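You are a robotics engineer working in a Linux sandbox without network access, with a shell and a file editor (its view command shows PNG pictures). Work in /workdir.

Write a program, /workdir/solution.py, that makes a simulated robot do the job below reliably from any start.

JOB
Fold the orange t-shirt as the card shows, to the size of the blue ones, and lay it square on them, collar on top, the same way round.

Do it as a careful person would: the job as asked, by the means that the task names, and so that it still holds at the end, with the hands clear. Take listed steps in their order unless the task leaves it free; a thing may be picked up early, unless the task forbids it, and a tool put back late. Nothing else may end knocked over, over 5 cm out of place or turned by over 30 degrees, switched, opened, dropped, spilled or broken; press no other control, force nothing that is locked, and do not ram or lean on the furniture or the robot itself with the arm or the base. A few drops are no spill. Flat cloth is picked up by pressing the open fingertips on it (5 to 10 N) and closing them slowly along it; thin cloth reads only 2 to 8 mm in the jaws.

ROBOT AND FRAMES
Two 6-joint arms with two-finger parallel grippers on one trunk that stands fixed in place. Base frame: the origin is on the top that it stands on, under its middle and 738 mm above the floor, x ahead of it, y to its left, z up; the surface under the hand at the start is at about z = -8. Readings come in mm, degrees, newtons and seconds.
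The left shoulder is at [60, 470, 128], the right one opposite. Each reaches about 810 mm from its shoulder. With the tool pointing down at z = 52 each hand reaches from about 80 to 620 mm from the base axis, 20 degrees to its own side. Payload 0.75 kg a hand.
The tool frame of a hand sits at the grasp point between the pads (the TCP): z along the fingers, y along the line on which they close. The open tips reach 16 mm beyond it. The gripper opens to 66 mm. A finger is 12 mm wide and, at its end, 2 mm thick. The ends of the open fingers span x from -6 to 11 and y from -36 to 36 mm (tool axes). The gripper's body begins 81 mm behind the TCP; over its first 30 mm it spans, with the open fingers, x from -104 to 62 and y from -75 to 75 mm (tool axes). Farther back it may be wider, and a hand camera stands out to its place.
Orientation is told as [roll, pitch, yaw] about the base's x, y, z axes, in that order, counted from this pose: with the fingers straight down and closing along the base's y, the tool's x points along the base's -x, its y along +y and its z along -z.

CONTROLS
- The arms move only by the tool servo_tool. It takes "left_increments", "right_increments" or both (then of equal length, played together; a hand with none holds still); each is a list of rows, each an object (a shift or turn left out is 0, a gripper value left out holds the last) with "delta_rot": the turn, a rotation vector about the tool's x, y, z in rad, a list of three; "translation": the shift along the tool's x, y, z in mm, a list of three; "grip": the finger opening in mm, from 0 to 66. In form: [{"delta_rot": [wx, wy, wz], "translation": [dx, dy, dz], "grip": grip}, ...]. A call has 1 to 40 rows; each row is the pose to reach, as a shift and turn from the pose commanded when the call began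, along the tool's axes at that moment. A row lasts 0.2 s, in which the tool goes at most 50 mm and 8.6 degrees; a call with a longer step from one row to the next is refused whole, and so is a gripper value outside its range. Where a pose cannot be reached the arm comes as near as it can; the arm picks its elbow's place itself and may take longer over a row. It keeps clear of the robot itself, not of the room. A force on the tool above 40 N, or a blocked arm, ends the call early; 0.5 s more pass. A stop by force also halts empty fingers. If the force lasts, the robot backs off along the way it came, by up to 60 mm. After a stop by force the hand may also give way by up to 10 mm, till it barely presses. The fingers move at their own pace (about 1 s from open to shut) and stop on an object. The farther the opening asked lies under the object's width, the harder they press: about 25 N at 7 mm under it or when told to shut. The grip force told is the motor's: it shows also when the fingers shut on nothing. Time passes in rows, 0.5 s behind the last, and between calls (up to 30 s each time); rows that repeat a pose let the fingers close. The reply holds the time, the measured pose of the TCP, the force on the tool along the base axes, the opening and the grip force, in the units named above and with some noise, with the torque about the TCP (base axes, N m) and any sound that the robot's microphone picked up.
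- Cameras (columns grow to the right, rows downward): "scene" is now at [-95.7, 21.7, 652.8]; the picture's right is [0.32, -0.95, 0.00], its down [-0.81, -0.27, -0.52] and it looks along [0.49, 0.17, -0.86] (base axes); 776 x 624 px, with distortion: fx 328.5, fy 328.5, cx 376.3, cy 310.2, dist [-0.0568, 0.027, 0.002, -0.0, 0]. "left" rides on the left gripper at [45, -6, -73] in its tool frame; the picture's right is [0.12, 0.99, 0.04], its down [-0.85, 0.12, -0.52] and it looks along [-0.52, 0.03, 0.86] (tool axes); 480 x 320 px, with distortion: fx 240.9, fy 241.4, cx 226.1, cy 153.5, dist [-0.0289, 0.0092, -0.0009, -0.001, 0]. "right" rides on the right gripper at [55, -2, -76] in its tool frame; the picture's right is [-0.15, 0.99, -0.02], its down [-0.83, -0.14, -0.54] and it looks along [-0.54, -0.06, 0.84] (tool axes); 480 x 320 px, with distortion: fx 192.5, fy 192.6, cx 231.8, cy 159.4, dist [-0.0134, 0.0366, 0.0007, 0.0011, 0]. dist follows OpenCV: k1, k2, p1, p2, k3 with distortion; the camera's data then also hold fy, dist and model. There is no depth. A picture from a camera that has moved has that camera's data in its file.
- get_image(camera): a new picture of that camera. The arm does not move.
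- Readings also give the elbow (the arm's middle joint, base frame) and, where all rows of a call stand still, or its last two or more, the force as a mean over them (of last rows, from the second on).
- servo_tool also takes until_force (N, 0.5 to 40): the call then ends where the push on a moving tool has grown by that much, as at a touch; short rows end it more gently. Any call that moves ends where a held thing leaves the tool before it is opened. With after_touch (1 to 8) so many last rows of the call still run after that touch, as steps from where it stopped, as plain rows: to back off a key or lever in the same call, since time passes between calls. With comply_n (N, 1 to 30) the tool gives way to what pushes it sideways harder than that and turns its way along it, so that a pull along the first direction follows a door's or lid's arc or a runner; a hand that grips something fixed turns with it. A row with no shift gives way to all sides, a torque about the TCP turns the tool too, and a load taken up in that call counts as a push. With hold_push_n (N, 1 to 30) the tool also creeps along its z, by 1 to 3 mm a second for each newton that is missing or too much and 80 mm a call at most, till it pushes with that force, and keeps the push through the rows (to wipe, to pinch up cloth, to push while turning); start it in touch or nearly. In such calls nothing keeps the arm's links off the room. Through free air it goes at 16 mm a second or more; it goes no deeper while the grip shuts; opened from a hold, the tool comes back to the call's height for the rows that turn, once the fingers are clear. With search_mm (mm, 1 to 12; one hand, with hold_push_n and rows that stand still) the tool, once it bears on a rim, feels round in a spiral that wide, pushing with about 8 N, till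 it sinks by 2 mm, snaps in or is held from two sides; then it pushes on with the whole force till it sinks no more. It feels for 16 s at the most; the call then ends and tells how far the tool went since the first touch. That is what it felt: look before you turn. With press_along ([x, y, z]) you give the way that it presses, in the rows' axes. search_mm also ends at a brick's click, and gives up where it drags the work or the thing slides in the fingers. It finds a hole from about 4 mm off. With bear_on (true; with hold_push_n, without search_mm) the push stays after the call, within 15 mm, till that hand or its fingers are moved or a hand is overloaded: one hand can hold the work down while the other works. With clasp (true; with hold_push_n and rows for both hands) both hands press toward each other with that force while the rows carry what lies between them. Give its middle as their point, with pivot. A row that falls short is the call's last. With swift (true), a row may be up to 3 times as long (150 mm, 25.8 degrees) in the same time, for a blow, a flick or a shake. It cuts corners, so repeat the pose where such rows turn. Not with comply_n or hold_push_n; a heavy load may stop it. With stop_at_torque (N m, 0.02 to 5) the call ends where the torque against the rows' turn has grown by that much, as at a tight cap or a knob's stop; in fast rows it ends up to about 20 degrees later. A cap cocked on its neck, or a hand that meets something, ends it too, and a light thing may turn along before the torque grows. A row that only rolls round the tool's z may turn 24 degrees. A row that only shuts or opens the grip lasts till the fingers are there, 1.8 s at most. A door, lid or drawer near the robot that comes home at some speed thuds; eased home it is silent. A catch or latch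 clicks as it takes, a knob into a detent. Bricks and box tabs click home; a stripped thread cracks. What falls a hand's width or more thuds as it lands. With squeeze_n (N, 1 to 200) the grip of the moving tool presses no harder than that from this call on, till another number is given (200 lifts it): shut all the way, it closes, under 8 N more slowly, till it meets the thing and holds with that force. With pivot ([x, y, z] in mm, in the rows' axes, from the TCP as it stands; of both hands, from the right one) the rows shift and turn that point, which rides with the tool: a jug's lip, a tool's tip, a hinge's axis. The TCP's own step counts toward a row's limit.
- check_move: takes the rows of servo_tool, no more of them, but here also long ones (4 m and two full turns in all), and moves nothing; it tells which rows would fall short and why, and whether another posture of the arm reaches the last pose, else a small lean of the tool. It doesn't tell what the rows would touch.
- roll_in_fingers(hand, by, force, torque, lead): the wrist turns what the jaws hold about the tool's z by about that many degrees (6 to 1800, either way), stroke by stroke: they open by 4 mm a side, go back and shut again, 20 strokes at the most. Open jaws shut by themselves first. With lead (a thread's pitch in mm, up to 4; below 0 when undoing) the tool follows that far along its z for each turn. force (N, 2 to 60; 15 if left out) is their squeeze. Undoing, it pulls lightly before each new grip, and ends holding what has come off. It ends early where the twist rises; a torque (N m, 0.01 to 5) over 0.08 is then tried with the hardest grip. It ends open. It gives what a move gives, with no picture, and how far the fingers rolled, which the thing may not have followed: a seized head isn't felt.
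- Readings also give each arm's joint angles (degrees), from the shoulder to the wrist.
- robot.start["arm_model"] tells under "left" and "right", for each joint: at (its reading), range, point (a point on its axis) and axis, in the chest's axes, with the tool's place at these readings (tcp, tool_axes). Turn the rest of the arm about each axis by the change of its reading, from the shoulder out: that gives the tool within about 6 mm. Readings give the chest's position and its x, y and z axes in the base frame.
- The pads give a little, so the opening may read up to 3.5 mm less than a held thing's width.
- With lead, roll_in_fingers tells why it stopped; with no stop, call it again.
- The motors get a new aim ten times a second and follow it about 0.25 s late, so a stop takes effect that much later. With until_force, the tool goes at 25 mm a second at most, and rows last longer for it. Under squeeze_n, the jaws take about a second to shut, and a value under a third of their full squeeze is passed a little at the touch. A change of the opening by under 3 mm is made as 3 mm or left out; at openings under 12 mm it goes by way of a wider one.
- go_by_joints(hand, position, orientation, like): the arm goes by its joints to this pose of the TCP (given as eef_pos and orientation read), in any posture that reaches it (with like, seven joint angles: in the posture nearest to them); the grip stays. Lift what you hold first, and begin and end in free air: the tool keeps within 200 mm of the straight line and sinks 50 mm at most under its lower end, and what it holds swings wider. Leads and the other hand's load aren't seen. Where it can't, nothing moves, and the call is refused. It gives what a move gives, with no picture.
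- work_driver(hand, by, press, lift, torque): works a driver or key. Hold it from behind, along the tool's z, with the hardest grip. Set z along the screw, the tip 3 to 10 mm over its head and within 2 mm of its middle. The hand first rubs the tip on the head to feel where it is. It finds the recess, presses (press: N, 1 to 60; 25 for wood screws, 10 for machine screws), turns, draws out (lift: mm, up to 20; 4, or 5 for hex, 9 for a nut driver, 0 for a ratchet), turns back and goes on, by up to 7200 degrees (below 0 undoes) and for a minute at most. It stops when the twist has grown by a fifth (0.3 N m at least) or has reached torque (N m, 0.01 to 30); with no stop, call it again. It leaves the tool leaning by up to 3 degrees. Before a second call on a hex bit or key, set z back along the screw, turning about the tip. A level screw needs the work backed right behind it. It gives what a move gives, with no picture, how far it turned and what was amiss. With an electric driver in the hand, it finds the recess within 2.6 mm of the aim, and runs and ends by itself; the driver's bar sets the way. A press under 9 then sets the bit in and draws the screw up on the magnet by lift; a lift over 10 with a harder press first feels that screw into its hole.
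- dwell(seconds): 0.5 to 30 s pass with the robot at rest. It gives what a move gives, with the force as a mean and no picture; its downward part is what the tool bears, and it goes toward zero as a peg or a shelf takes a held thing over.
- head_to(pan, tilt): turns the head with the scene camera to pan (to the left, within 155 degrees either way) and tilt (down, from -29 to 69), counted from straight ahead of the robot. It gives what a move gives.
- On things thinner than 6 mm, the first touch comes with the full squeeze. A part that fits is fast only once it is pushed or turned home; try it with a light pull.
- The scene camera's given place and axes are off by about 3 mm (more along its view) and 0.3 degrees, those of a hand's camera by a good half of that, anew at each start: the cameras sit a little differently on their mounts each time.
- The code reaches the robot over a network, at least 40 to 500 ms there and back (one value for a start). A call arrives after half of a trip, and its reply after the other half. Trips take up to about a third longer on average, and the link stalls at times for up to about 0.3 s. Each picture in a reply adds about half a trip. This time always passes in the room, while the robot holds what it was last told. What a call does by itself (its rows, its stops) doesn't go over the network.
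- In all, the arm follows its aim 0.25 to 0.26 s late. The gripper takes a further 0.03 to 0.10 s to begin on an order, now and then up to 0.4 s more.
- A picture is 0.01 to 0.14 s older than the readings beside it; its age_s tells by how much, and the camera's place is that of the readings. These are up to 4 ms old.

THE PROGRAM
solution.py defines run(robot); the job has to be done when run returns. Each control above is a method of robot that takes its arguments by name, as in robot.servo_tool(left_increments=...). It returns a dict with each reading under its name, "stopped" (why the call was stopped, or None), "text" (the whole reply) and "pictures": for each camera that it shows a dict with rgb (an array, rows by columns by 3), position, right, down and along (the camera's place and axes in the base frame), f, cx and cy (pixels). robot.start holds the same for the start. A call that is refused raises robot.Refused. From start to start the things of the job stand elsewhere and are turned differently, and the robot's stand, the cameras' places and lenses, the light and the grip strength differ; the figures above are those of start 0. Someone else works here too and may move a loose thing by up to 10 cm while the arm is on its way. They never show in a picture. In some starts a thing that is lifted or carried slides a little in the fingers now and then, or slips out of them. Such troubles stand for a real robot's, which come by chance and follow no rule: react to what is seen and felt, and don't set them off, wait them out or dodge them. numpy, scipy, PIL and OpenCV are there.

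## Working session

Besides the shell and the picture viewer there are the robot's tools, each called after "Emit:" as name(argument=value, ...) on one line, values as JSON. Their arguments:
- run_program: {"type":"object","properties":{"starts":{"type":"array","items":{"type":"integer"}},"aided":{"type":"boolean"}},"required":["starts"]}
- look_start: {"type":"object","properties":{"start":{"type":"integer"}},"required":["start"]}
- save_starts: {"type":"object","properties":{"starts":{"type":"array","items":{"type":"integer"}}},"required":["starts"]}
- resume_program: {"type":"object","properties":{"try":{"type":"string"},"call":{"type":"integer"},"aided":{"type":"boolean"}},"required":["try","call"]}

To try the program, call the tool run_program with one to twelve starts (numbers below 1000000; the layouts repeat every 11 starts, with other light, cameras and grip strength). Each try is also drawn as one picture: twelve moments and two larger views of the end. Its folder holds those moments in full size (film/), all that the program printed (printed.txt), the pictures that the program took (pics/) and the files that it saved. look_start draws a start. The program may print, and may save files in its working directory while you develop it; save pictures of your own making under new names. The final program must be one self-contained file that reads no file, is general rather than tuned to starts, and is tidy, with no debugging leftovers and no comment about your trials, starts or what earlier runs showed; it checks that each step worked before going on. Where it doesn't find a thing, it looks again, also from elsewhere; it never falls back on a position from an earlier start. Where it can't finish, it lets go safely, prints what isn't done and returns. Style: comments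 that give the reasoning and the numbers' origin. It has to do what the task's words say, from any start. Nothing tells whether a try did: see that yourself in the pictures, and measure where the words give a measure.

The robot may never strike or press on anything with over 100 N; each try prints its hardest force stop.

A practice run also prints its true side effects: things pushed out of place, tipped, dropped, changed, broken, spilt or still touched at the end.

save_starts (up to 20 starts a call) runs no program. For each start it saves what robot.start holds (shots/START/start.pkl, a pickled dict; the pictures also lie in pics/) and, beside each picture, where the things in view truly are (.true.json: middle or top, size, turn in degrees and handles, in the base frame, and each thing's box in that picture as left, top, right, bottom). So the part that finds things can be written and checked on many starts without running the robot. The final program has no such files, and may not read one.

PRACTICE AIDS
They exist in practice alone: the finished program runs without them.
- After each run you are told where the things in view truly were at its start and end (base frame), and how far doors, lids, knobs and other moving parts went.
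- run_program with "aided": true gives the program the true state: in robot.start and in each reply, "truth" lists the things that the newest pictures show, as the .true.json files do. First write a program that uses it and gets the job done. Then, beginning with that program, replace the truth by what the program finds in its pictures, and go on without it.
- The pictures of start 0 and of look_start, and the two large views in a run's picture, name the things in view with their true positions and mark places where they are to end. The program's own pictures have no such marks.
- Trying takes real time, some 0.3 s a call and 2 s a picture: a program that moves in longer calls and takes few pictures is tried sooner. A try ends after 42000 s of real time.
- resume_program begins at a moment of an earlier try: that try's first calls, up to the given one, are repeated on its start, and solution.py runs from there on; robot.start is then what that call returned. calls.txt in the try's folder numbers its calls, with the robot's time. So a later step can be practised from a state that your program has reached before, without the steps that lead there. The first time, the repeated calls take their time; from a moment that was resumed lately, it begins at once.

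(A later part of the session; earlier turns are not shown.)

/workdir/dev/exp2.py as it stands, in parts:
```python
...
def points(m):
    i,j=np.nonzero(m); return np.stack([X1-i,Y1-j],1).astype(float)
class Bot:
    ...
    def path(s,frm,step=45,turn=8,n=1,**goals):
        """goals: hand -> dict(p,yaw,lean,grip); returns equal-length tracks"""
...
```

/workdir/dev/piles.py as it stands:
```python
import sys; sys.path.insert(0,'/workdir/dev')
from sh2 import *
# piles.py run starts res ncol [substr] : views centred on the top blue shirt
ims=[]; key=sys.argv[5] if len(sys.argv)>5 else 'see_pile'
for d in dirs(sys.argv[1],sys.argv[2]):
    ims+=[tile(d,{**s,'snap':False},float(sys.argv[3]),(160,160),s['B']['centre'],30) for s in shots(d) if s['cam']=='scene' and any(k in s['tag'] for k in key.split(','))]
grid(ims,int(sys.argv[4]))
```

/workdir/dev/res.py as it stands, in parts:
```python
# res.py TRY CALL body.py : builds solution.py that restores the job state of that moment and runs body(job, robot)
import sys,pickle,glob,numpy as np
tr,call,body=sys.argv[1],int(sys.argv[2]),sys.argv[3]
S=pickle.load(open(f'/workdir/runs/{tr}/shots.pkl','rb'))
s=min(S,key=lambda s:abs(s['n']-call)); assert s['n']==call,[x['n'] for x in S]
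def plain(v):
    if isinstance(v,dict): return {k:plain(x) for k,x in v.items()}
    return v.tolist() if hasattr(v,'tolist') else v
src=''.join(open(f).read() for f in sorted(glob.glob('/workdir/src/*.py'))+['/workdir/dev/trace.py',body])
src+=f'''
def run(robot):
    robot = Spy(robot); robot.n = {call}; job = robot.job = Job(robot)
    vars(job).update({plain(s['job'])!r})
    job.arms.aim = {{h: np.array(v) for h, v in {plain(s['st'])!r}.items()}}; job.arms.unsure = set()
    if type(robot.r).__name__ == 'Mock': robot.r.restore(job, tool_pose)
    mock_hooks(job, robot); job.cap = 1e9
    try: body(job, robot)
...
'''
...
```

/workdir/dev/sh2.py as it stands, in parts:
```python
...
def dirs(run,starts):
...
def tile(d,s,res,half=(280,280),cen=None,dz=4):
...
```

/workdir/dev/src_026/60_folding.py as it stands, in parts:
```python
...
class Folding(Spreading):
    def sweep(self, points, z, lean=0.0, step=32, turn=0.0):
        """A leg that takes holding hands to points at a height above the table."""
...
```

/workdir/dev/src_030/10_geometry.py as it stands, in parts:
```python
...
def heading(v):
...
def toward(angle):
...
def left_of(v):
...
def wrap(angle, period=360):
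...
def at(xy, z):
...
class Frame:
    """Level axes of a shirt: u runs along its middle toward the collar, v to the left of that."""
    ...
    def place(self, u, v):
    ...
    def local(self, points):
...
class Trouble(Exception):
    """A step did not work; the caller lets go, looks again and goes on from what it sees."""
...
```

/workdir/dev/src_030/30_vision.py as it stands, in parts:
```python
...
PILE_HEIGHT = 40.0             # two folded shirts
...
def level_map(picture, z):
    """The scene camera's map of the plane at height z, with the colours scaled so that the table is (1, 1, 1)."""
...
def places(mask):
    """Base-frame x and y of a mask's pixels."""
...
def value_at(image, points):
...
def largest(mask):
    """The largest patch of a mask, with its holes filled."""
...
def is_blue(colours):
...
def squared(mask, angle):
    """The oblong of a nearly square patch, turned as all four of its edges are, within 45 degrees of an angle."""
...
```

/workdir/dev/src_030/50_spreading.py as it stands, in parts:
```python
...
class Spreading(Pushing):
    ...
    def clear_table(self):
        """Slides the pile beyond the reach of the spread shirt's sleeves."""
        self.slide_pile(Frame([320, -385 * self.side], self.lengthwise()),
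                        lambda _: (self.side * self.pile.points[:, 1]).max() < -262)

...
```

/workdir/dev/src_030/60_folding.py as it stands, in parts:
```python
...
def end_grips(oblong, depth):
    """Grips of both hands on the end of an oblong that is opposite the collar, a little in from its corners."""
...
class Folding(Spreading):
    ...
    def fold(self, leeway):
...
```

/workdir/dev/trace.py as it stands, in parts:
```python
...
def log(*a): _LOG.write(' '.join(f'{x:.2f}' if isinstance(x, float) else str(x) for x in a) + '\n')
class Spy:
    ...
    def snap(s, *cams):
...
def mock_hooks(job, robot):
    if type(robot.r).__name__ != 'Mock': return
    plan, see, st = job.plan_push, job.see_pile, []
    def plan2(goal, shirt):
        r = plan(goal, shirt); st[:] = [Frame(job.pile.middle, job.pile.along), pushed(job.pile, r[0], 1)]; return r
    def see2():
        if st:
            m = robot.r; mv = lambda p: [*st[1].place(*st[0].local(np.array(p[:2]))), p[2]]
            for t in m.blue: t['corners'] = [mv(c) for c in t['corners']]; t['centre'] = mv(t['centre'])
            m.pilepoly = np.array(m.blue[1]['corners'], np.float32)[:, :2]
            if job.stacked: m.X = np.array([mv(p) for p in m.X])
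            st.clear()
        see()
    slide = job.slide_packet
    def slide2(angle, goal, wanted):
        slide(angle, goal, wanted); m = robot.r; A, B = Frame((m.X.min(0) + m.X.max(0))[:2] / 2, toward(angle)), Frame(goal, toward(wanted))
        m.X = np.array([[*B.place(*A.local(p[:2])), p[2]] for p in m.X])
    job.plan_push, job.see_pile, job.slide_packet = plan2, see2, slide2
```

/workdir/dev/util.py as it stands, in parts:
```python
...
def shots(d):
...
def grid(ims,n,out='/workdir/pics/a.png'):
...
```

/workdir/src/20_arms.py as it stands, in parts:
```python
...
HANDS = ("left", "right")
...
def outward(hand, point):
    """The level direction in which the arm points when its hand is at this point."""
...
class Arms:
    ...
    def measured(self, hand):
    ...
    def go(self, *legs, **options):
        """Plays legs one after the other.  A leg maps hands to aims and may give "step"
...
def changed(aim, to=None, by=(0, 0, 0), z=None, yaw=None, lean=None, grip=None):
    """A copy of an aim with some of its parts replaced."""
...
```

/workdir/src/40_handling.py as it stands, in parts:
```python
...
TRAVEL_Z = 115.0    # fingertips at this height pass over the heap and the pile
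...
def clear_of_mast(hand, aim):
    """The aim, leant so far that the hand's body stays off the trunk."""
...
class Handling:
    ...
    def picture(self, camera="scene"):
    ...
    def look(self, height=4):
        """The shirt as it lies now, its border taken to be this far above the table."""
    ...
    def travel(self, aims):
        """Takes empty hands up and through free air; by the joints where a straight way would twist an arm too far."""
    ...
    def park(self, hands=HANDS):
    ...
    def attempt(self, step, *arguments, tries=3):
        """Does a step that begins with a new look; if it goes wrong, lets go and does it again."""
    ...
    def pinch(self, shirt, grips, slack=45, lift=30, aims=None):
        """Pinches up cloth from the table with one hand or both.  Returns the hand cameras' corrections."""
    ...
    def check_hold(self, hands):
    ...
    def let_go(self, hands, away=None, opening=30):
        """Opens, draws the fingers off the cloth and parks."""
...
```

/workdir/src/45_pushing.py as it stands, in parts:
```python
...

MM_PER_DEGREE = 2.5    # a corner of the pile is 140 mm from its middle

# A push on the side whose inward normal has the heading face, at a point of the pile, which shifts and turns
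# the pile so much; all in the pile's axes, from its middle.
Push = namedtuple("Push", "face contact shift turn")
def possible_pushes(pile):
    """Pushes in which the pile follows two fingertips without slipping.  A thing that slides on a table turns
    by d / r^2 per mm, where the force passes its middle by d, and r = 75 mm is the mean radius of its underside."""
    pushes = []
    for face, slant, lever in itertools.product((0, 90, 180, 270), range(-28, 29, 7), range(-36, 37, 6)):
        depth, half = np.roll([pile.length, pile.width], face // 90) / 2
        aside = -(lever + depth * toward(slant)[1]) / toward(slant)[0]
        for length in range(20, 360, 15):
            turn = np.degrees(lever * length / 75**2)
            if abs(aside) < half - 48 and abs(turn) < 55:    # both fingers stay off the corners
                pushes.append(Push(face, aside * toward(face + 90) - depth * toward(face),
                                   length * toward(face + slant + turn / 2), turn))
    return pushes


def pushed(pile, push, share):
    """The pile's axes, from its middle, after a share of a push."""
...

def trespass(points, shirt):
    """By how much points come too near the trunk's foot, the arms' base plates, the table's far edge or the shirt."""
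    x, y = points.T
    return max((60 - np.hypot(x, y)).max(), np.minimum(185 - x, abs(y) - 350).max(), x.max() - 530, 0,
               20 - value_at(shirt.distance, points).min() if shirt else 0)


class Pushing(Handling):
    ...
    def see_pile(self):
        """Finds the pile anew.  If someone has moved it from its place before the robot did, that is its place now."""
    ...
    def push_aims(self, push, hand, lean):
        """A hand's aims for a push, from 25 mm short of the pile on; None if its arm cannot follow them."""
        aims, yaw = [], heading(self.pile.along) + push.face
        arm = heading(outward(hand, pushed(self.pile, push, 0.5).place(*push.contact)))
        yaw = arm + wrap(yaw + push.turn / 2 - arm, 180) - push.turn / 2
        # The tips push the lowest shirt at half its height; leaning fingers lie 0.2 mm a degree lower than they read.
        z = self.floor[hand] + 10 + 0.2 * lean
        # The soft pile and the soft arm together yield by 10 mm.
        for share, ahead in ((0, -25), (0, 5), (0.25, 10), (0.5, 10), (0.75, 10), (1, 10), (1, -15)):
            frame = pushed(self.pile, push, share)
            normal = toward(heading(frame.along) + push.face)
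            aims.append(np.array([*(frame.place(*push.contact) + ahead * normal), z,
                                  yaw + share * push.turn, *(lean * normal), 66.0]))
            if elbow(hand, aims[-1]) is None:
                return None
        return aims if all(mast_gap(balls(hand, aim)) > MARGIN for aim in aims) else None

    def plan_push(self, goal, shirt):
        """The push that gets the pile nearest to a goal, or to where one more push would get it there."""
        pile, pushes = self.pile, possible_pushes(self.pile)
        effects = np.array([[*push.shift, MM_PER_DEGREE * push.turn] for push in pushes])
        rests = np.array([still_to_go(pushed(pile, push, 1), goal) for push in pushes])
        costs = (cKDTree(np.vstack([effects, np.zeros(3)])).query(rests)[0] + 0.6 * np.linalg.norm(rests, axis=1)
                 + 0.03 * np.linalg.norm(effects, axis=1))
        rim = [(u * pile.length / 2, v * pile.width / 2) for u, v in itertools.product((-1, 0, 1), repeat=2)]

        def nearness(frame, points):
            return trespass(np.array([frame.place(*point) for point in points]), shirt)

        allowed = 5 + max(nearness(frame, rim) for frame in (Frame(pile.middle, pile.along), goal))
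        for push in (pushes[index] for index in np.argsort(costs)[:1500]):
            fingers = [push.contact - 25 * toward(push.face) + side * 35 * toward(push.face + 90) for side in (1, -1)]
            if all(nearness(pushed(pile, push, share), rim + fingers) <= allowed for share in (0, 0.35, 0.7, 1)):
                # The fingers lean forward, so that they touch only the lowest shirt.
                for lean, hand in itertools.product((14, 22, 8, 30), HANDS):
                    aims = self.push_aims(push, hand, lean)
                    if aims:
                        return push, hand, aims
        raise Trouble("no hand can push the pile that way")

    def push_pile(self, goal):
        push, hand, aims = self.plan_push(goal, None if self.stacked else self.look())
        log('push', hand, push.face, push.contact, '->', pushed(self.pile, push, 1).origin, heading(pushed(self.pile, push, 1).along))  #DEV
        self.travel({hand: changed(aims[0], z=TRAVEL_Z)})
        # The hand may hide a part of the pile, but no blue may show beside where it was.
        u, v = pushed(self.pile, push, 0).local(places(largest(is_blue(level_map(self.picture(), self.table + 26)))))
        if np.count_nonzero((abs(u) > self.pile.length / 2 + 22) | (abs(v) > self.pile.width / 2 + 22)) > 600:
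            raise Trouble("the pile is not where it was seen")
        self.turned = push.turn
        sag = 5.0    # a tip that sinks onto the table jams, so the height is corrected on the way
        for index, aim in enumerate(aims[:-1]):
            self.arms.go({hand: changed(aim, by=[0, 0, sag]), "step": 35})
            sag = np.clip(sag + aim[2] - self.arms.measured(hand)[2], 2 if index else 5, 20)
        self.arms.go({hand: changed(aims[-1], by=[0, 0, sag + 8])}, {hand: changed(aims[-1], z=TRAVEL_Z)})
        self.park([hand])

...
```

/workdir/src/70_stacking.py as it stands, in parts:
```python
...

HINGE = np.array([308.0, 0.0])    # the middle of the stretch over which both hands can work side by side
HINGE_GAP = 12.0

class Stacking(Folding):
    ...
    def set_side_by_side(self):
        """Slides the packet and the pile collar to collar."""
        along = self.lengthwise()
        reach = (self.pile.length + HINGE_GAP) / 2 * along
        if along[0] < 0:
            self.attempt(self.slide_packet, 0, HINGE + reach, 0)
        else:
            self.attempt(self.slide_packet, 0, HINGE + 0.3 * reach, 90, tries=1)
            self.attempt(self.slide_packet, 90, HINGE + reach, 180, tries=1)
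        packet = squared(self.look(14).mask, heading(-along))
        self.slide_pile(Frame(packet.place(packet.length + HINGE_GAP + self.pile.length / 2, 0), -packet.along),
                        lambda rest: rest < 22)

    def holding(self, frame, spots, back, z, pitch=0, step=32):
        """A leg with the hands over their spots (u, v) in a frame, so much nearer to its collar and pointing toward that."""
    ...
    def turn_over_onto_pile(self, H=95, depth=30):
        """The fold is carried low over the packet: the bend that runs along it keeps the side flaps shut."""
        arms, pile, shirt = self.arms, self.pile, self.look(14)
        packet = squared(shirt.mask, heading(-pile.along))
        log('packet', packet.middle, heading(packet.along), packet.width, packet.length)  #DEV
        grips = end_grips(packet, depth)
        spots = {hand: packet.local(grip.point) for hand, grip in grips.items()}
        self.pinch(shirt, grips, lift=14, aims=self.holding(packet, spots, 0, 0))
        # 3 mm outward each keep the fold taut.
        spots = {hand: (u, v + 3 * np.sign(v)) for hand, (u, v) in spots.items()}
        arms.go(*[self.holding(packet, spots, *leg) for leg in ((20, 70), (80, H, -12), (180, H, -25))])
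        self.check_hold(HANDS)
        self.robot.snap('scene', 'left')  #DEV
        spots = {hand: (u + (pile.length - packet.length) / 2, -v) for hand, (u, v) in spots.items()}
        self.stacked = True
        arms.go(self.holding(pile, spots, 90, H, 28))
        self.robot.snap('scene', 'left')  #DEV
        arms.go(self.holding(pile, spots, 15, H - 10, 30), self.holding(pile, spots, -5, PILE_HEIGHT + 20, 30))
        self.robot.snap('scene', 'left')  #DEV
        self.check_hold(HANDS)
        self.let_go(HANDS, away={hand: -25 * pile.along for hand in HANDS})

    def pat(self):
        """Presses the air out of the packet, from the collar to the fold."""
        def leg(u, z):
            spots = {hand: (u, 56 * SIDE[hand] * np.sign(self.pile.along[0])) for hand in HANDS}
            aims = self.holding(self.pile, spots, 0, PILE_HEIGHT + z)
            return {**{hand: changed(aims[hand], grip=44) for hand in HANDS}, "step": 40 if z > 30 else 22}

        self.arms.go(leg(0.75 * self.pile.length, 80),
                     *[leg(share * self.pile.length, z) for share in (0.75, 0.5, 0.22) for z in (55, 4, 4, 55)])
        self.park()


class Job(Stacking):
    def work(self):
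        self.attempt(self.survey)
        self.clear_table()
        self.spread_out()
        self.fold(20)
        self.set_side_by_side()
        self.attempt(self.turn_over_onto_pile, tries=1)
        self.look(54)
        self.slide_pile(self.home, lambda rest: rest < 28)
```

View /workdir/pics/a.png

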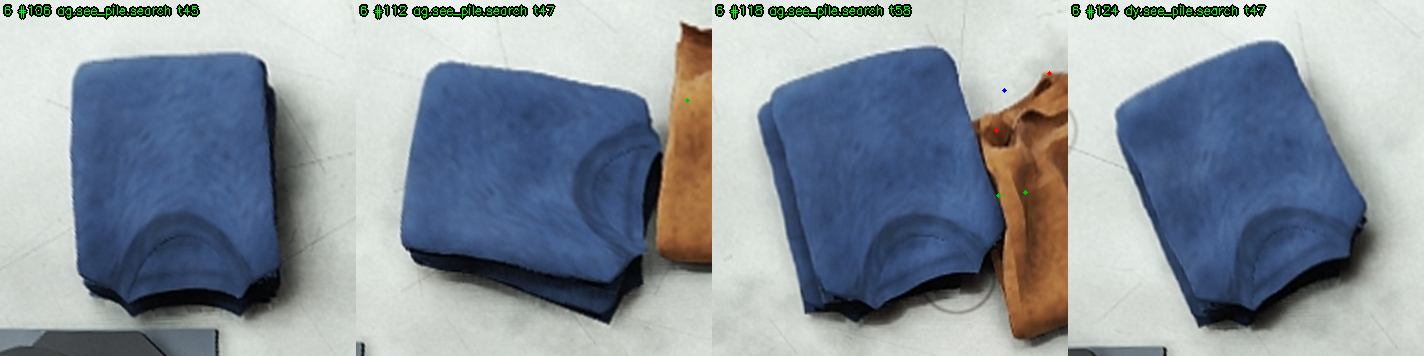

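```bash
cd /workdir; python3 - <<'EOF'
def sub(f,a,b):
    s=open(f).read(); assert s.count(a)==1,(f,a,s.count(a)); open(f,'w').write(s.replace(a,b))
f='src/45_pushing.py'
s=open(f).read()
i=s.index('    def push_pile(self, goal):')
s=s[:i]+'''    def sweep(self, hand, aims, turn):
        """Takes a hand along aims that move the pile, and makes up on the way for what the soft arm sags and trails."""
        self.travel({hand: changed(aims[0], z=TRAVEL_Z)})
        # The hand may hide a part of the pile, but no blue may show beside where it was.
        u, v = Frame(self.pile.middle, self.pile.along).local(places(largest(is_blue(level_map(self.picture(), self.table + 26)))))
        if np.count_nonzero((abs(u) > self.pile.length / 2 + 22) | (abs(v) > self.pile.width / 2 + 22)) > 600:
            raise Trouble("the pile is not where it was seen")
        self.turned = turn
        lag = np.array([0, 0, 4.0])
        for index, aim in enumerate(aims):
            self.arms.go({hand: changed(aim, by=lag), "step": 35})
            lag = np.clip(lag + [0.6, 0.6, 1] * (aim - self.arms.measured(hand))[:3], [-12, -12, -2 if index else 4], [12, 12, 20])
        self.arms.go({hand: changed(self.arms.aim[hand], by=at(-aims[-1][4:6], 15))}, {hand: changed(self.arms.aim[hand], by=at(-aims[-1][4:6], 90))})
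        self.park([hand])

    def push_pile(self, goal):
        push, hand, aims = self.plan_push(goal)
        log('push', hand, push.face, push.contact, '->', pushed(self.pile, push, 1).origin, heading(pushed(self.pile, push, 1).along))  #DEV
        self.sweep(hand, aims, push.turn)

    def drag_pile(self, goal):
        """Draws the bare pile along an arc, by two fingertips pressed lightly into its top."""
        pile, hand = self.pile, HANDS[self.side > 0]
        way, turn = goal.origin - pile.middle, wrap(heading(goal.along) - heading(pile.along))
        if abs(turn) > 0.35 * np.linalg.norm(way) + 8:    # twisted on the spot, the shirts would shift on each other
            way, turn = way + [0, -120 * self.side], turn / 2
        start = toward(heading(way) - turn / 2)
        lever = np.clip(GYRATION**2 * np.radians(turn) / max(np.linalg.norm(way), 1), -45, 45)
        spot = 15 * start - lever * left_of(start)
        arm = heading(outward(hand, pile.middle + way / 2))
        yaw = arm + wrap(heading(way) - arm, 180) - turn / 2
        log('drag', hand, way, turn)  #DEV
        aims = []
        for share in np.linspace(0, 1, 3 + int(np.linalg.norm(way) / 90)):
            chord = share * np.linalg.norm(way) * np.sinc(share * turn / 360) / np.sinc(turn / 360)
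            point = (pile.middle + chord * toward(heading(start) + share * turn / 2)
                     + np.linalg.norm(spot) * toward(heading(spot) + share * turn))
            aims.append(clear_of_mast(hand, np.array([*point, self.floor[hand] + 22, yaw + share * turn, 0, 0, 66])))
        self.sweep(hand, aims, turn)

    def slide_pile(self, goal, arrived):
        """Slides the pile toward a goal until a function of the shift and turn still to go says that it has arrived."""
        for _ in range(9):
            self.see_pile()
            if arrived(goal.origin - self.pile.middle, wrap(heading(goal.along) - heading(self.pile.along))):
                return
            with suppress(Trouble):
                self.attempt(self.push_pile if self.stacked else self.drag_pile, goal, tries=1)
        raise Trouble("the pile does not get to where it is slid")
'''
open(f,'w').write(s)
sub(f,'''MM_PER_DEGREE = 2.5    # a corner of the pile is 140 mm from its middle
''','''MM_PER_DEGREE = 2.5    # a corner of the pile is 140 mm from its middle
# A thing that slides on a table turns by d / r^2 per mm, where the force passes its middle by d.
GYRATION = 75.0        # that r for the pile: the mean radius of its underside
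''')
sub(f,'''    """Pushes in which the pile follows two fingertips without slipping.  A thing that slides on a table turns
    by d / r^2 per mm, where the force passes its middle by d, and r = 75 mm is the mean radius of its underside."""''','''    """Pushes in which the pile follows two fingertips without slipping."""''')
sub(f,'lever * length / 75**2','lever * length / GYRATION**2')
sub(f,'''def trespass(points, shirt):
    """By how much points come too near the trunk's foot, the arms' base plates, the table's far edge or the shirt."""
    x, y = points.T
    return max((60 - np.hypot(x, y)).max(), np.minimum(185 - x, abs(y) - 350).max(), x.max() - 530, 0,
               20 - value_at(shirt.distance, points).min() if shirt else 0)''','''def trespass(points):
    """By how much points come too near the trunk's foot, the arms' base plates or the table's far edge."""
    x, y = points.T
    return max((60 - np.hypot(x, y)).max(), np.minimum(185 - x, abs(y) - 350).max(), x.max() - 530, 0)''')
sub(f,'def plan_push(self, goal, shirt):','def plan_push(self, goal):')
sub(f,'for point in points]), shirt)','for point in points]))')
sub(f,'((0, -25), (0, 5), (0.25, 10), (0.5, 10), (0.75, 10), (1, 10), (1, -15))','((0, -25), (0, 2), (1 / 3, 6), (2 / 3, 6), (1, 6))')
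sub(f,'# The soft pile and the soft arm together yield by 10 mm.','# The soft pile yields by 6 mm.')
sub(f,'(14, 22, 8, 30)','(22, 30, 14)')
sub('src/50_spreading.py','lambda _: (self.side','lambda *_: (self.side')
f='src/70_stacking.py'
sub(f,'HINGE = np.array([308.0, 0.0])','HINGE = np.array([303.0, 0.0])')
sub(f,'HINGE_GAP = 12.0','HINGE_GAP = 30.0')
sub(f,'''        packet = squared(self.look(14).mask, heading(-along))
        self.slide_pile(Frame(packet.place(packet.length + HINGE_GAP + self.pile.length / 2, 0), -packet.along),
                        lambda rest: rest < 22)''','''        self.slide_pile(Frame(HINGE - reach - [0, 230 * self.side], along), lambda way, turn: abs(way[0]) < 25 and abs(turn) < 20)
        self.slide_pile(Frame(HINGE - reach, along), lambda way, turn: np.linalg.norm(way) < 20 and abs(turn) < 12)''')
s=open(f).read(); i=s.index("        arms.go(self.holding(pile, spots, 90, H, 28))"); j=s.index("    def pat(self)")
s=s[:i]+'''        arms.go(self.holding(pile, spots, 160, H + 10, 28), self.holding(pile, spots, 93, PILE_HEIGHT + 135, 20))
        self.robot.snap('scene', 'left')  #DEV
        arms.go(self.holding(pile, spots, 20, PILE_HEIGHT + 60, 28), self.holding(pile, spots, -3, PILE_HEIGHT + 27, 28))
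        self.robot.snap('scene')  #DEV
        self.check_hold(HANDS)
        self.let_go(HANDS, away={hand: -22 * pile.along for hand in HANDS})

'''+s[j:]
open(f,'w').write(s)
sub(f,"self.slide_pile(self.home, lambda rest: rest < 28)","self.slide_pile(self.home, lambda way, turn: np.linalg.norm(way) < 25 and abs(turn) < 14)")
EOF
cat > dev/b8.py <<'EOF'
def body(job, robot):
    job.see_pile(); job.home = Frame(job.pile.middle, job.pile.along)
    if type(robot.r).__name__ == 'Mock': job.fold(100)
    job.set_side_by_side()
    job.attempt(job.turn_over_onto_pile, tries=1)
    job.look(54)
    job.slide_pile(job.home, lambda way, turn: np.linalg.norm(way) < 25 and abs(turn) < 14)
EOF
python3 - <<'EOF'
s=open('/workdir/dev/trace.py').read()
s=s.replace('''    def plan2(goal, shirt):
        r = plan(goal, shirt); st[:] = [Frame(job.pile.middle, job.pile.along), pushed(job.pile, r[0], 1)]; return r
''','''    def plan2(hand, aims, turn):
        plan(hand, aims, turn); a = aims[1 if job.stacked else 0]
        st[:] = [Frame(a[:2], [1, 0]), Frame(aims[-1][:2], toward(turn))]
''').replace('job.plan_push','job.sweep')
open('/workdir/dev/trace.py','w').write(s)
EOF
python3 dev/res.py 015_start6 105 dev/b8.py; python3 dev/runmock.py down 6; grep -h "^TROUBLE\|^GAP\|^size\|^slide\|^push\|^pile\|^packet\|^drag" runs/mock_start6/log.txt | cut -c1-200
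```

```text
start 6 robot s 120 busy 21 real 7
pile [291.4 386.6] -178.98 179.08 226.95
size [319.3   5.1] -0.49 w 181.03 l 422.65 beyond 4.79 fill 0.98
size [412.7   4.2] 0.34 w 178.02 l 225.40 beyond 10.34 fill 0.99
slide [412.7   4.2] 0.34 178.02 225.40 -> [174.5   0. ] 0
pile [291.4 386.6] -178.98 179.08 226.95
drag left [ 140.1 -156.6] -1.02
pile [429.5 230.4] -178.75 175.11 230.68
pile [429.5 230.4] -178.75 175.11 230.68
drag left [   1.9 -230.4] -1.25
pile [432.1  -0.4] 179.19 177.07 231.74
packet [172.8   1.3] 0.33 178.01 225.38
GAP 36.62 5.29
pile [406.4   1.9] 177.94 174.21 245.93
push right 270 [-39.5  87.1] -> [326.1 249.1] 162.05
pile [329.9 246.1] 164.56 172.52 232.70
push left 270 [-46.   86.3] -> [295.8 381.9] -178.33
pile [293.4 385.5] -177.43 173.05 237.95
```

Emit:
resume_program(try="015_start6", call=105, aided=true)

```text
start 6: the program ran to its end; ended at 331 s after 96 calls; force stops 0; side effects: cp pile was pushed out of place; picture: runs/034_start6/film.png
truly, at the start (base frame, mm): orange t-shirt middle [270.0, 3.0, 24.0], its own corners (two of the hem, then the upper outer ends) [[277.0, 54.0, -3.0], [289.0, -11.0, -4.0], [312.0, -75.0, -3.0], [217.0, 57.0, -3.0]], the middle of its top edge [270.0, -54.0, 17.0], 20% lying open; folded blue t-shirt middle [293.0, 385.0, 25.0]; folded blue t-shirt middle [287.0, 390.0, 5.0]
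truly, at the end (base frame, mm): orange t-shirt middle [384.0, 8.0, 45.0], its own corners (two of the hem, then the upper outer ends) [[306.0, -31.0, 21.0], [316.0, 74.0, 32.0], [347.0, 81.0, 52.0], [358.0, 49.0, 46.0]], the middle of its top edge [305.0, 21.0, 18.0], 24% lying open
```

```bash
cd /workdir; grep -v "park\|travel" runs/034_start6/log.txt | cut -c1-215; python3 dev/piles.py 034 6 0.9 4 see_pile,turn_over,body.search
```

```text
106 t=None r=1 get_i body.see_pile.search [[440, -43, 21], [424, 30, 8], [375, 58, 7], [360, 30, 14], [446, 0, -3]] open 0.26 top 40.0 B [[293, 385, 25], [287, 390, 5]]
pile [298.5 392.7] -176.49 179.52 212.74
107 t=None r=2 get_i set_side_by_side.slide_packet.search [[440, -43, 21], [424, 30, 8], [375, 58, 7], [360, 30, 14], [446, 0, -3]] open 0.26 top 40.0 B [[293, 385, 25], [287, 390, 5]]
slide [340.1  -9. ] -2.89 181.32 209.26 -> [181.6   0. ] 0
108 t=191.8 r=47 servo body.set_side_by_side.slide_packet | l [178. 66.9 59.7 -87.6 0.3 -24. 58.8] g0 F[ 0 -1 -9] | r [181.1 -67.3 59.9 91.7 -1.4 24. 59.9] g0 F[ 0 1 -8]
110 t=None r=53 get_i slide_pile.see_pile.search [[293, -31, 17], [269, 46, 9], [217, 68, 5], [204, 38, 14], [295, 14, -3]] open 0.25 top 46.0 B [[293, 385, 25], [287, 390, 5]]
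pile [298.5 392.7] -176.42 179.59 212.65
drag left [ 125.9 -162.7] -3.58
112 t=None r=56 get_i slide_pile.drag_pile.sweep [[293, -31, 17], [269, 46, 9], [217, 68, 5], [204, 38, 14], [295, 14, -3]] open 0.25 top 46.0 B [[293, 385, 25], [287, 390, 5]]
113 t=199.4 r=58 servo slide_pile.drag_pile.sweep | l [308.7 383.9 21.9 -50.5 0.1 -0.1 65.8] g0 F[2 0 7]
114 t=200.4 r=62 servo slide_pile.drag_pile.sweep | l [335.8 346.8 17.5 -51. -0.6 0.4 65.8] g0 F[-8 6 2]
115 t=201.4 r=65 servo slide_pile.drag_pile.sweep | l [371.5 304.8 15.5 -51.9 -0.7 0.6 65.8] g0 F[-9 6 3]
116 t=202.5 r=67 servo slide_pile.drag_pile.sweep | l [405.2 261.7 16.4 -52.9 -0.6 0.7 65.8] g0 F[-9 7 3]
117 t=203.5 r=70 servo slide_pile.drag_pile.sweep | l [436.6 219.7 16.3 -53.6 -0.8 0.8 65.8] g0 F[-10 7 2]
118 t=204.8 r=73 servo slide_pile.drag_pile.sweep | l [437.1 216.9 94. -53.8 -1.8 1.3 65.8] g0 F[ 0 0 -6]
120 t=None r=77 get_i slide_pile.see_pile.search [[293, -31, 17], [269, 46, 9], [217, 68, 5], [204, 38, 14], [295, 14, -3]] open 0.25 top 46.0 B [[416, 231, 23], [408, 239, 5]]
pile [422.1 233.6] 179.64 174.02 208.35
121 t=None r=78 get_i slide_pile.see_pile.search [[293, -31, 17], [269, 46, 9], [217, 68, 5], [204, 38, 14], [295, 14, -3]] open 0.25 top 46.0 B [[416, 231, 23], [408, 239, 5]]
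pile [422.3 233.6] 179.69 173.52 208.66
drag left [   2.1 -233.6] 0.31
123 t=None r=82 get_i slide_pile.drag_pile.sweep [[293, -31, 17], [269, 46, 9], [217, 68, 5], [204, 38, 14], [295, 14, -3]] open 0.25 top 46.0 B [[416, 231, 23], [408, 239, 5]]
124 t=212.9 r=83 servo slide_pile.drag_pile.sweep | l [421. 219.7 19.8 -89.5 -0.5 0.2 64.5] g0 F[ 1 -1 6]
125 t=213.9 r=86 servo slide_pile.drag_pile.sweep | l [422.8 166.1 17.2 -89.4 -0.6 0.6 64.5] g0 F[-8 9 2]
126 t=215.0 r=91 servo slide_pile.drag_pile.sweep | l [425.9 105.1 15.8 -89. -0.5 0.7 64.5] g0 F[-9 12 3]
127 t=216.0 r=100 servo slide_pile.drag_pile.sweep | l [425.7 44.5 15.7 -89. 2.2 -2.1 64.5] g0 F[-10 14 4]
128 t=217.1 r=111 servo slide_pile.drag_pile.sweep | l [428.5 -11.6 16.5 -89.3 8. -10.1 64.4] g0 F[-7 12 5]
129 t=218.3 r=122 servo slide_pile.drag_pile.sweep | l [413.4 -8. 83.8 -89.3 7.9 -10.3 64.5] g0 F[ 2 -3 -6]
131 t=None r=134 get_i slide_pile.see_pile.search [[291, -34, 16], [269, 45, 9], [218, 68, 5], [204, 38, 14], [293, 10, -3]] open 0.25 top 44.0 B [[424, 8, 23], [416, 21, 4]]
pile [429.1  12.1] 177.49 177.31 211.16
132 t=None r=135 get_i body.turn_over_onto_pile.search [[291, -34, 16], [269, 45, 9], [218, 68, 5], [204, 38, 14], [293, 10, -3]] open 0.25 top 44.0 B [[424, 8, 23], [416, 21, 4]]
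packet [186.5  -0.7] 0.41 181.01 206.97
133 t=225.5 r=138 servo turn_over_onto_pile.pinch.hover | l [ 88.6 69.5 37.3 -89.3 5.3 -25.5 45.5] g0 F[ 0 -1 5] | r [101.9 -70.6 39. 90.2 4.9 25.4 44.9] g0 F[0 2 4]
134 t=None r=139 get_i turn_over_onto_pile.pinch.search [[291, -34, 16], [269, 45, 9], [218, 68, 5], [204, 38, 14], [293, 10, -3]] open 0.25 top 44.0 B [[416, 21, 4], [424, 8, 23]]
135 t=229.2 r=202 servo body.turn_over_onto_pile.pinch | l [106.8 66.1 1.5 -90.2 5. -25.4 5.3] g19 F[-2 -1 -2] | r [118.2 -65.9 7.6 91. 4.6 26.5 5.6] g20 F[0 6 3]
136 t=231.7 r=262 servo body.turn_over_onto_pile | l [287.6 72.4 83.2 -83.4 -23.2 -26.4 4.9] g19 F[-8 6 0] | r [298.3 -74.5 85. 84.4 -24. 25.5 5.2] g19 F[-9 -6 0]
137 t=None r=267 get_i body.turn_over_onto_pile [[300, -35, 13], [278, 42, 2], [234, 61, 8], [233, 33, 21], [296, 7, -3]] open 0.12 top 101.0 B [[416, 21, 4], [424, 8, 23]]
138 t=None r=273 get_i body.turn_over_onto_pile
139 t=234.2 r=308 servo body.turn_over_onto_pile | l [410.5 83.3 160.1 -87.9 -20.8 -24.7 4.9] g18 F[-9 6 -3] | r [391.8 -57. 162.7 82.8 -18.4 26.5 5.2] g19 F[-13 -9 -4]
140 t=None r=311 get_i body.turn_over_onto_pile [[302, -38, 13], [307, 71, 26], [323, 82, 61], [336, 51, 68], [292, 15, -2]] open 0.17 top 178.0 B [[428, 8, 26], [417, 21, 4]]
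141 t=None r=314 get_i body.turn_over_onto_pile
142 t=236.6 r=343 servo body.turn_over_onto_pile | l [504.5 79. 53.8 -86.2 -19.3 -32.6 4.9] g18 F[-12 6 2] | r [487.7 -60.7 55.8 80.9 -21. 31.6 5.2] g19 F[4 2 5]
143 t=None r=346 get_i body.turn_over_onto_pile [[341, -37, 49], [343, 73, 59], [380, 82, 66], [393, 51, 60], [334, 16, 37]] open 0.24 top 88.0 B [[435, 8, 27], [417, 21, 4]]
144 t=238.4 r=367 servo body.turn_over_onto_pile.let_go | l [531. 80.3 112.1 -85.1 -12.4 -38.5 29.9] g0 F[ 3 -2 -6] | r [512.1 -64.5 110.3 79.9 -14.7 37.5 30.2] g0 F[ 1 0 -6]
146 t=None r=380 get_i body.search [[306, -31, 21], [316, 74, 32], [347, 81, 52], [358, 49, 46], [305, 21, 18]] open 0.24 top 69.0 B [[427, 8, 23], [417, 21, 4]]
147 t=None r=381 get_i slide_pile.see_pile.search [[306, -31, 21], [316, 74, 32], [347, 81, 52], [358, 49, 46], [305, 21, 18]] open 0.24 top 69.0 B [[427, 8, 23], [417, 21, 4]]
pile [378.5   6.1] 172.16 185.96 203.08
push right 270 [-49.4  93. ] -> [283.7 264.3] 172.16
149 t=None r=384 get_i slide_pile.push_pile.sweep [[306, -31, 21], [316, 74, 32], [347, 81, 52], [358, 49, 46], [305, 21, 18]] open 0.24 top 69.0 B [[427, 8, 23], [417, 21, 4]]
TROUBLE push_pile the pile is not where it was seen
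150 t=247.7 r=386 servo slide_pile.recover.let_go | r [ 410.2 -116.9 173.8 81.5 2.6 28.2 30.1] g0 F[ 0 0 -7]
153 t=None r=389 get_i slide_pile.see_pile.search [[306, -31, 21], [316, 74, 32], [347, 81, 52], [358, 49, 46], [305, 21, 18]] open 0.24 top 69.0 B [[427, 8, 23], [417, 21, 4]]
pile [378.3   6.2] 172.21 185.96 203.52
push right 270 [-49.4  93. ] -> [283.3 264.3] 172.21
155 t=None r=393 get_i slide_pile.push_pile.sweep [[306, -31, 21], [316, 74, 32], [347, 81, 52], [358, 49, 46], [305, 21, 18]] open 0.24 top 69.0 B [[427, 8, 23], [417, 21, 4]]
TROUBLE push_pile the pile is not where it was seen
156 t=257.6 r=394 servo slide_pile.recover.let_go | r [ 409.8 -119.6 171.6 81.4 2.3 28.2 30.1] g0 F[ 2 0 -6]
159 t=None r=398 get_i slide_pile.see_pile.search [[306, -31, 21], [316, 74, 32], [347, 81, 52], [358, 49, 46], [305, 21, 18]] open 0.24 top 69.0 B [[427, 8, 23], [417, 21, 4]]
pile [378.2   6.2] 172.28 185.96 203.77
push right 270 [-49.4  93. ] -> [282.9 264.1] 172.28
161 t=None r=401 get_i slide_pile.push_pile.sweep [[306, -31, 21], [316, 74, 32], [347, 81, 52], [358, 49, 46], [305, 21, 18]] open 0.24 top 69.0 B [[427, 8, 23], [417, 21, 4]]
TROUBLE push_pile the pile is not where it was seen
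162 t=267.4 r=403 servo slide_pile.recover.let_go | r [ 408.9 -117.8 171.6 81.8 2.3 28.4 30. ] g0 F[ 0 0 -6]
165 t=None r=406 get_i slide_pile.see_pile.search [[306, -31, 21], [316, 74, 32], [347, 81, 52], [358, 49, 46], [305, 21, 18]] open 0.24 top 69.0 B [[427, 8, 23], [417, 21, 4]]
pile [378.2   6.1] 172.21 185.96 203.63
push right 270 [-49.4  93. ] -> [283.2 264.2] 172.21
167 t=None r=410 get_i slide_pile.push_pile.sweep [[306, -31, 21], [316, 74, 32], [347, 81, 52], [358, 49, 46], [305, 21, 18]] open 0.24 top 69.0 B [[427, 8, 23], [417, 21, 4]]
TROUBLE push_pile the pile is not where it was seen
168 t=277.3 r=411 servo slide_pile.recover.let_go | r [ 411.3 -118.7 173.4 81.8 2.5 28.3 29.6] g0 F[ 0 0 -6]
171 t=None r=415 get_i slide_pile.see_pile.search [[306, -31, 21], [316, 74, 32], [347, 81, 52], [358, 49, 46], [305, 21, 18]] open 0.24 top 69.0 B [[427, 8, 23], [417, 21, 4]]
pile [378.4   6.1] 172.31 185.96 203.35
push right 270 [-49.4  93. ] -> [282.9 264. ] 172.31
173 t=None r=418 get_i slide_pile.push_pile.sweep [[306, -31, 21], [316, 74, 32], [347, 81, 52], [358, 49, 46], [305, 21, 18]] open 0.24 top 69.0 B [[427, 8, 23], [417, 21, 4]]
TROUBLE push_pile the pile is not where it was seen
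174 t=287.2 r=419 servo slide_pile.recover.let_go | r [ 409.8 -119. 172.6 81.7 2.4 28.5 29.7] g0 F[ 0 0 -6]
177 t=None r=423 get_i slide_pile.see_pile.search [[306, -31, 21], [316, 74, 32], [347, 81, 52], [358, 49, 46], [305, 21, 18]] open 0.24 top 69.0 B [[427, 8, 23], [417, 21, 4]]
pile [378.2   6.2] 172.26 185.96 203.69
push right 270 [-49.4  93. ] -> [283.  264.2] 172.26
179 t=None r=426 get_i slide_pile.push_pile.sweep [[306, -31, 21], [316, 74, 32], [347, 81, 52], [358, 49, 46], [305, 21, 18]] open 0.24 top 69.0 B [[427, 8, 23], [417, 21, 4]]
TROUBLE push_pile the pile is not where it was seen
180 t=297.1 r=428 servo slide_pile.recover.let_go | r [ 410.4 -119. 171.6 81.6 2.3 28.1 29.8] g0 F[ 1 1 -6]
183 t=None r=431 get_i slide_pile.see_pile.search [[306, -31, 21], [316, 74, 32], [347, 81, 52], [358, 49, 46], [305, 21, 18]] open 0.24 top 69.0 B [[427, 8, 23], [417, 21, 4]]
pile [378.2   6.1] 172.39 186.81 203.84
push right 270 [-49.7  93.4] -> [282.4 263.9] 172.39
185 t=None r=434 get_i slide_pile.push_pile.sweep [[306, -31, 21], [316, 74, 32], [347, 81, 52], [358, 49, 46], [305, 21, 18]] open 0.24 top 69.0 B [[427, 8, 23], [417, 21, 4]]
TROUBLE push_pile the pile is not where it was seen
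186 t=307.0 r=436 servo slide_pile.recover.let_go | r [ 409.3 -118.4 173.1 82. 2.2 28.3 29.8] g0 F[-1 1 -6]
189 t=None r=439 get_i slide_pile.see_pile.search [[306, -31, 21], [316, 74, 32], [347, 81, 52], [358, 49, 46], [305, 21, 18]] open 0.24 top 69.0 B [[427, 8, 23], [417, 21, 4]]
pile [378.2   6.2] 172.20 185.96 203.62
push right 270 [-49.4  93. ] -> [283.3 264.3] 172.20
191 t=None r=443 get_i slide_pile.push_pile.sweep [[306, -31, 21], [316, 74, 32], [347, 81, 52], [358, 49, 46], [305, 21, 18]] open 0.24 top 69.0 B [[427, 8, 23], [417, 21, 4]]
TROUBLE push_pile the pile is not where it was seen
192 t=317.1 r=444 servo slide_pile.recover.let_go | r [ 410. -117.1 173.8 82.1 2.2 28.3 29.9] g0 F[ 1 0 -5]
195 t=None r=447 get_i slide_pile.see_pile.search [[306, -31, 21], [316, 74, 32], [347, 81, 52], [358, 49, 46], [305, 21, 18]] open 0.24 top 69.0 B [[427, 8, 23], [417, 21, 4]]
pile [378.3   6.2] 172.12 185.96 203.68
push right 270 [-49.4  93. ] -> [283.7 264.4] 172.12
197 t=None r=451 get_i slide_pile.push_pile.sweep [[306, -31, 21], [316, 74, 32], [347, 81, 52], [358, 49, 46], [305, 21, 18]] open 0.24 top 69.0 B [[427, 8, 23], [417, 21, 4]]
TROUBLE push_pile the pile is not where it was seen
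198 t=326.9 r=452 servo slide_pile.recover.let_go | r [ 408.4 -119.8 173.8 81.5 2.7 28.5 29.9] g0 F[ 1 1 -6]
TROUBLE the pile does not get to where it is slid
201 t=None r=456 get_i [[306, -31, 21], [316, 74, 32], [347, 81, 52], [358, 49, 46], [305, 21, 18]] open 0.24 top 69.0 B [[427, 8, 23], [417, 21, 4]]
```

View /workdir/pics/a.png

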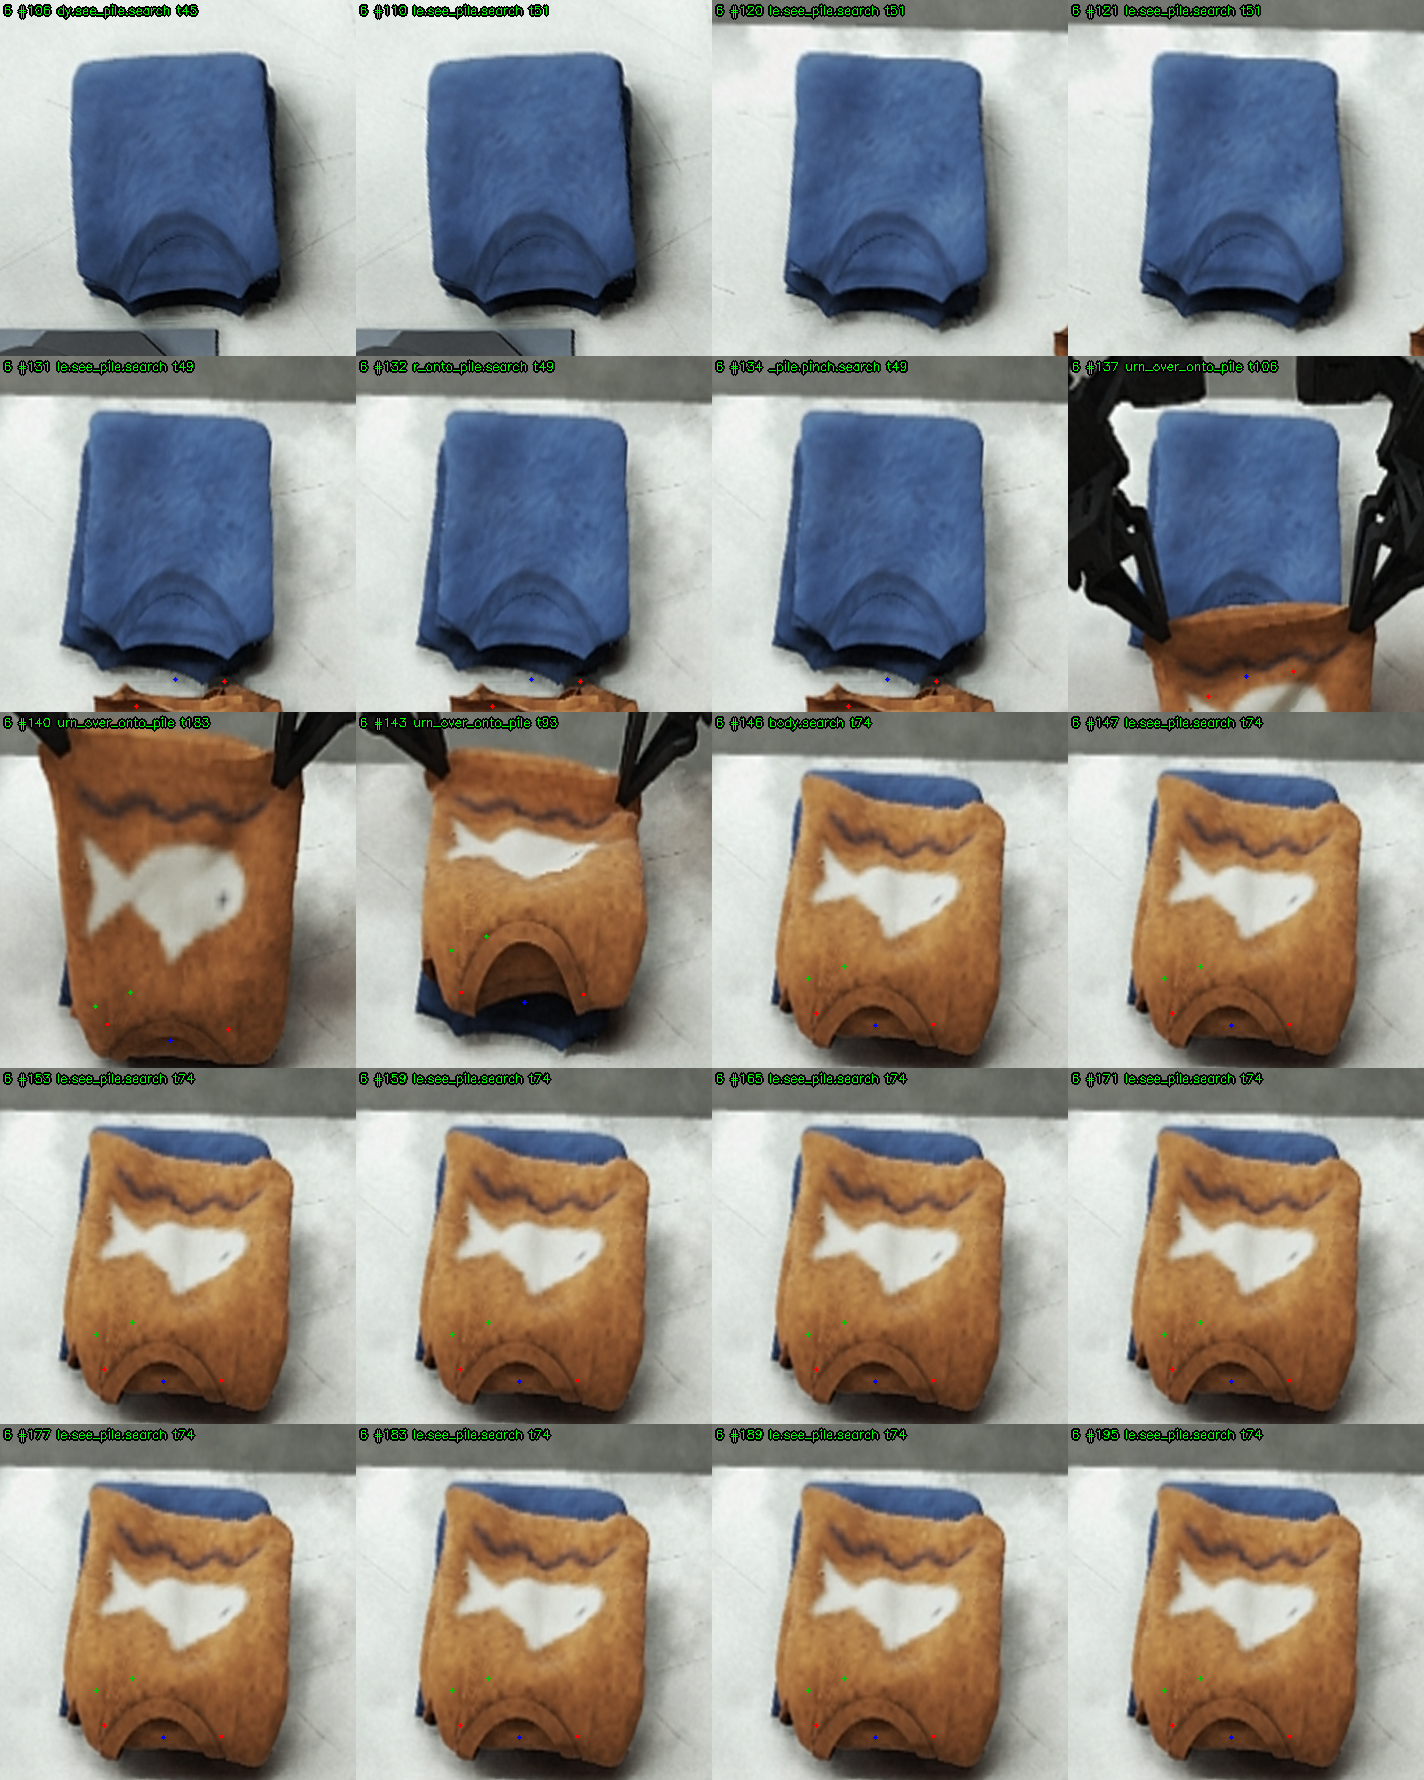

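```bash
cd /workdir; cat > dev/b10.py <<'EOF'
def body(self, robot):
    self.see_pile(); H = 92
    arms, pile, shirt = self.arms, self.pile, self.look(14)
    packet = squared(shirt.mask, heading(-pile.along))
    grips = end_grips(packet, 30)
    spots = {hand: packet.local(grip.point) for hand, grip in grips.items()}
    log('spots', spots)
    self.pinch(shirt, grips, lift=14, aims=self.holding(packet, spots, 0, 0))
    spots = {hand: (u, v + 3 * np.sign(v)) for hand, (u, v) in spots.items()}
    arms.go(*[self.holding(packet, spots, *leg) for leg in ((20, 70), (80, H, -12), (180, H, -25))])
    robot.snap()
    spots = {hand: (u + (pile.length - packet.length) / 2, -v) for hand, (u, v) in spots.items()}
    for back in (110, 70, 35, 0):
        arms.go(self.holding(pile, spots, back, H, 28)); robot.snap('scene', 'left')
    arms.go(self.holding(pile, spots, -3, PILE_HEIGHT + 24, 28)); robot.snap()
    self.let_go(HANDS, away={hand: -22 * pile.along for hand in HANDS})
    self.look(54)
EOF
python3 dev/res.py 034_start6 132 dev/b10.py
cat > dev/res.sh <<'EOF'
#!/bin/sh
# res.sh res ncol half [all] : compact log + pile-centred pictures of the newest run
cd /workdir; d=$(ls -d runs/0* runs/1* 2>/dev/null | sort | tail -1); r=$(basename $d | cut -c1-3); s=$(basename $d | sed 's/.*start//'); echo $d
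grep -v "park\|travel\|sweep\|hover\|pinch.search\|get_i [a-z_.]*$" $d/log.txt | sed 's/ t=None r=[0-9]* get_i [a-z_.]*//; s/ r=[0-9]* servo//; s/np.float64//g; s/, /,/g; s/open 0\.[0-9]* //' | cut -c1-175
python3 - $r $s $@ <<'EOP'
import sys; sys.path.insert(0,'/workdir/dev')
from sh2 import *
d=dirs(sys.argv[1],sys.argv[2])[0]; h=int(sys.argv[5])
grid([tile(d,{**s,'snap':False},float(sys.argv[3]),(h,h),s['B']['centre'],45) for s in shots(d) if (s['cam']=='scene' or len(sys.argv)>6) and not any(k in s['tag'] for k in('pinch','sweep'))],int(sys.argv[4]))
EOP
EOF
```

```text
(no output)
```

Emit:
resume_program(try="034_start6", call=132, aided=true)

```text
start 6: the program ran to its end; ended at 245 s after 24 calls; force stops 0; side effects: cp pile was pushed out of place; picture: runs/035_start6/film.png
truly, at the start (base frame, mm): orange t-shirt middle [270.0, 3.0, 24.0], its own corners (two of the hem, then the upper outer ends) [[277.0, 54.0, -3.0], [289.0, -11.0, -4.0], [312.0, -75.0, -3.0], [217.0, 57.0, -3.0]], the middle of its top edge [270.0, -54.0, 17.0], 20% lying open; folded blue t-shirt middle [293.0, 385.0, 25.0]; folded blue t-shirt middle [287.0, 390.0, 5.0]
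truly, at the end (base frame, mm): orange t-shirt middle [402.0, 9.0, 46.0], its own corners (two of the hem, then the upper outer ends) [[329.0, -42.0, 27.0], [328.0, 70.0, 37.0], [364.0, 85.0, 54.0], [376.0, 49.0, 43.0]], the middle of its top edge [321.0, 20.0, 21.0], 24% lying open
```

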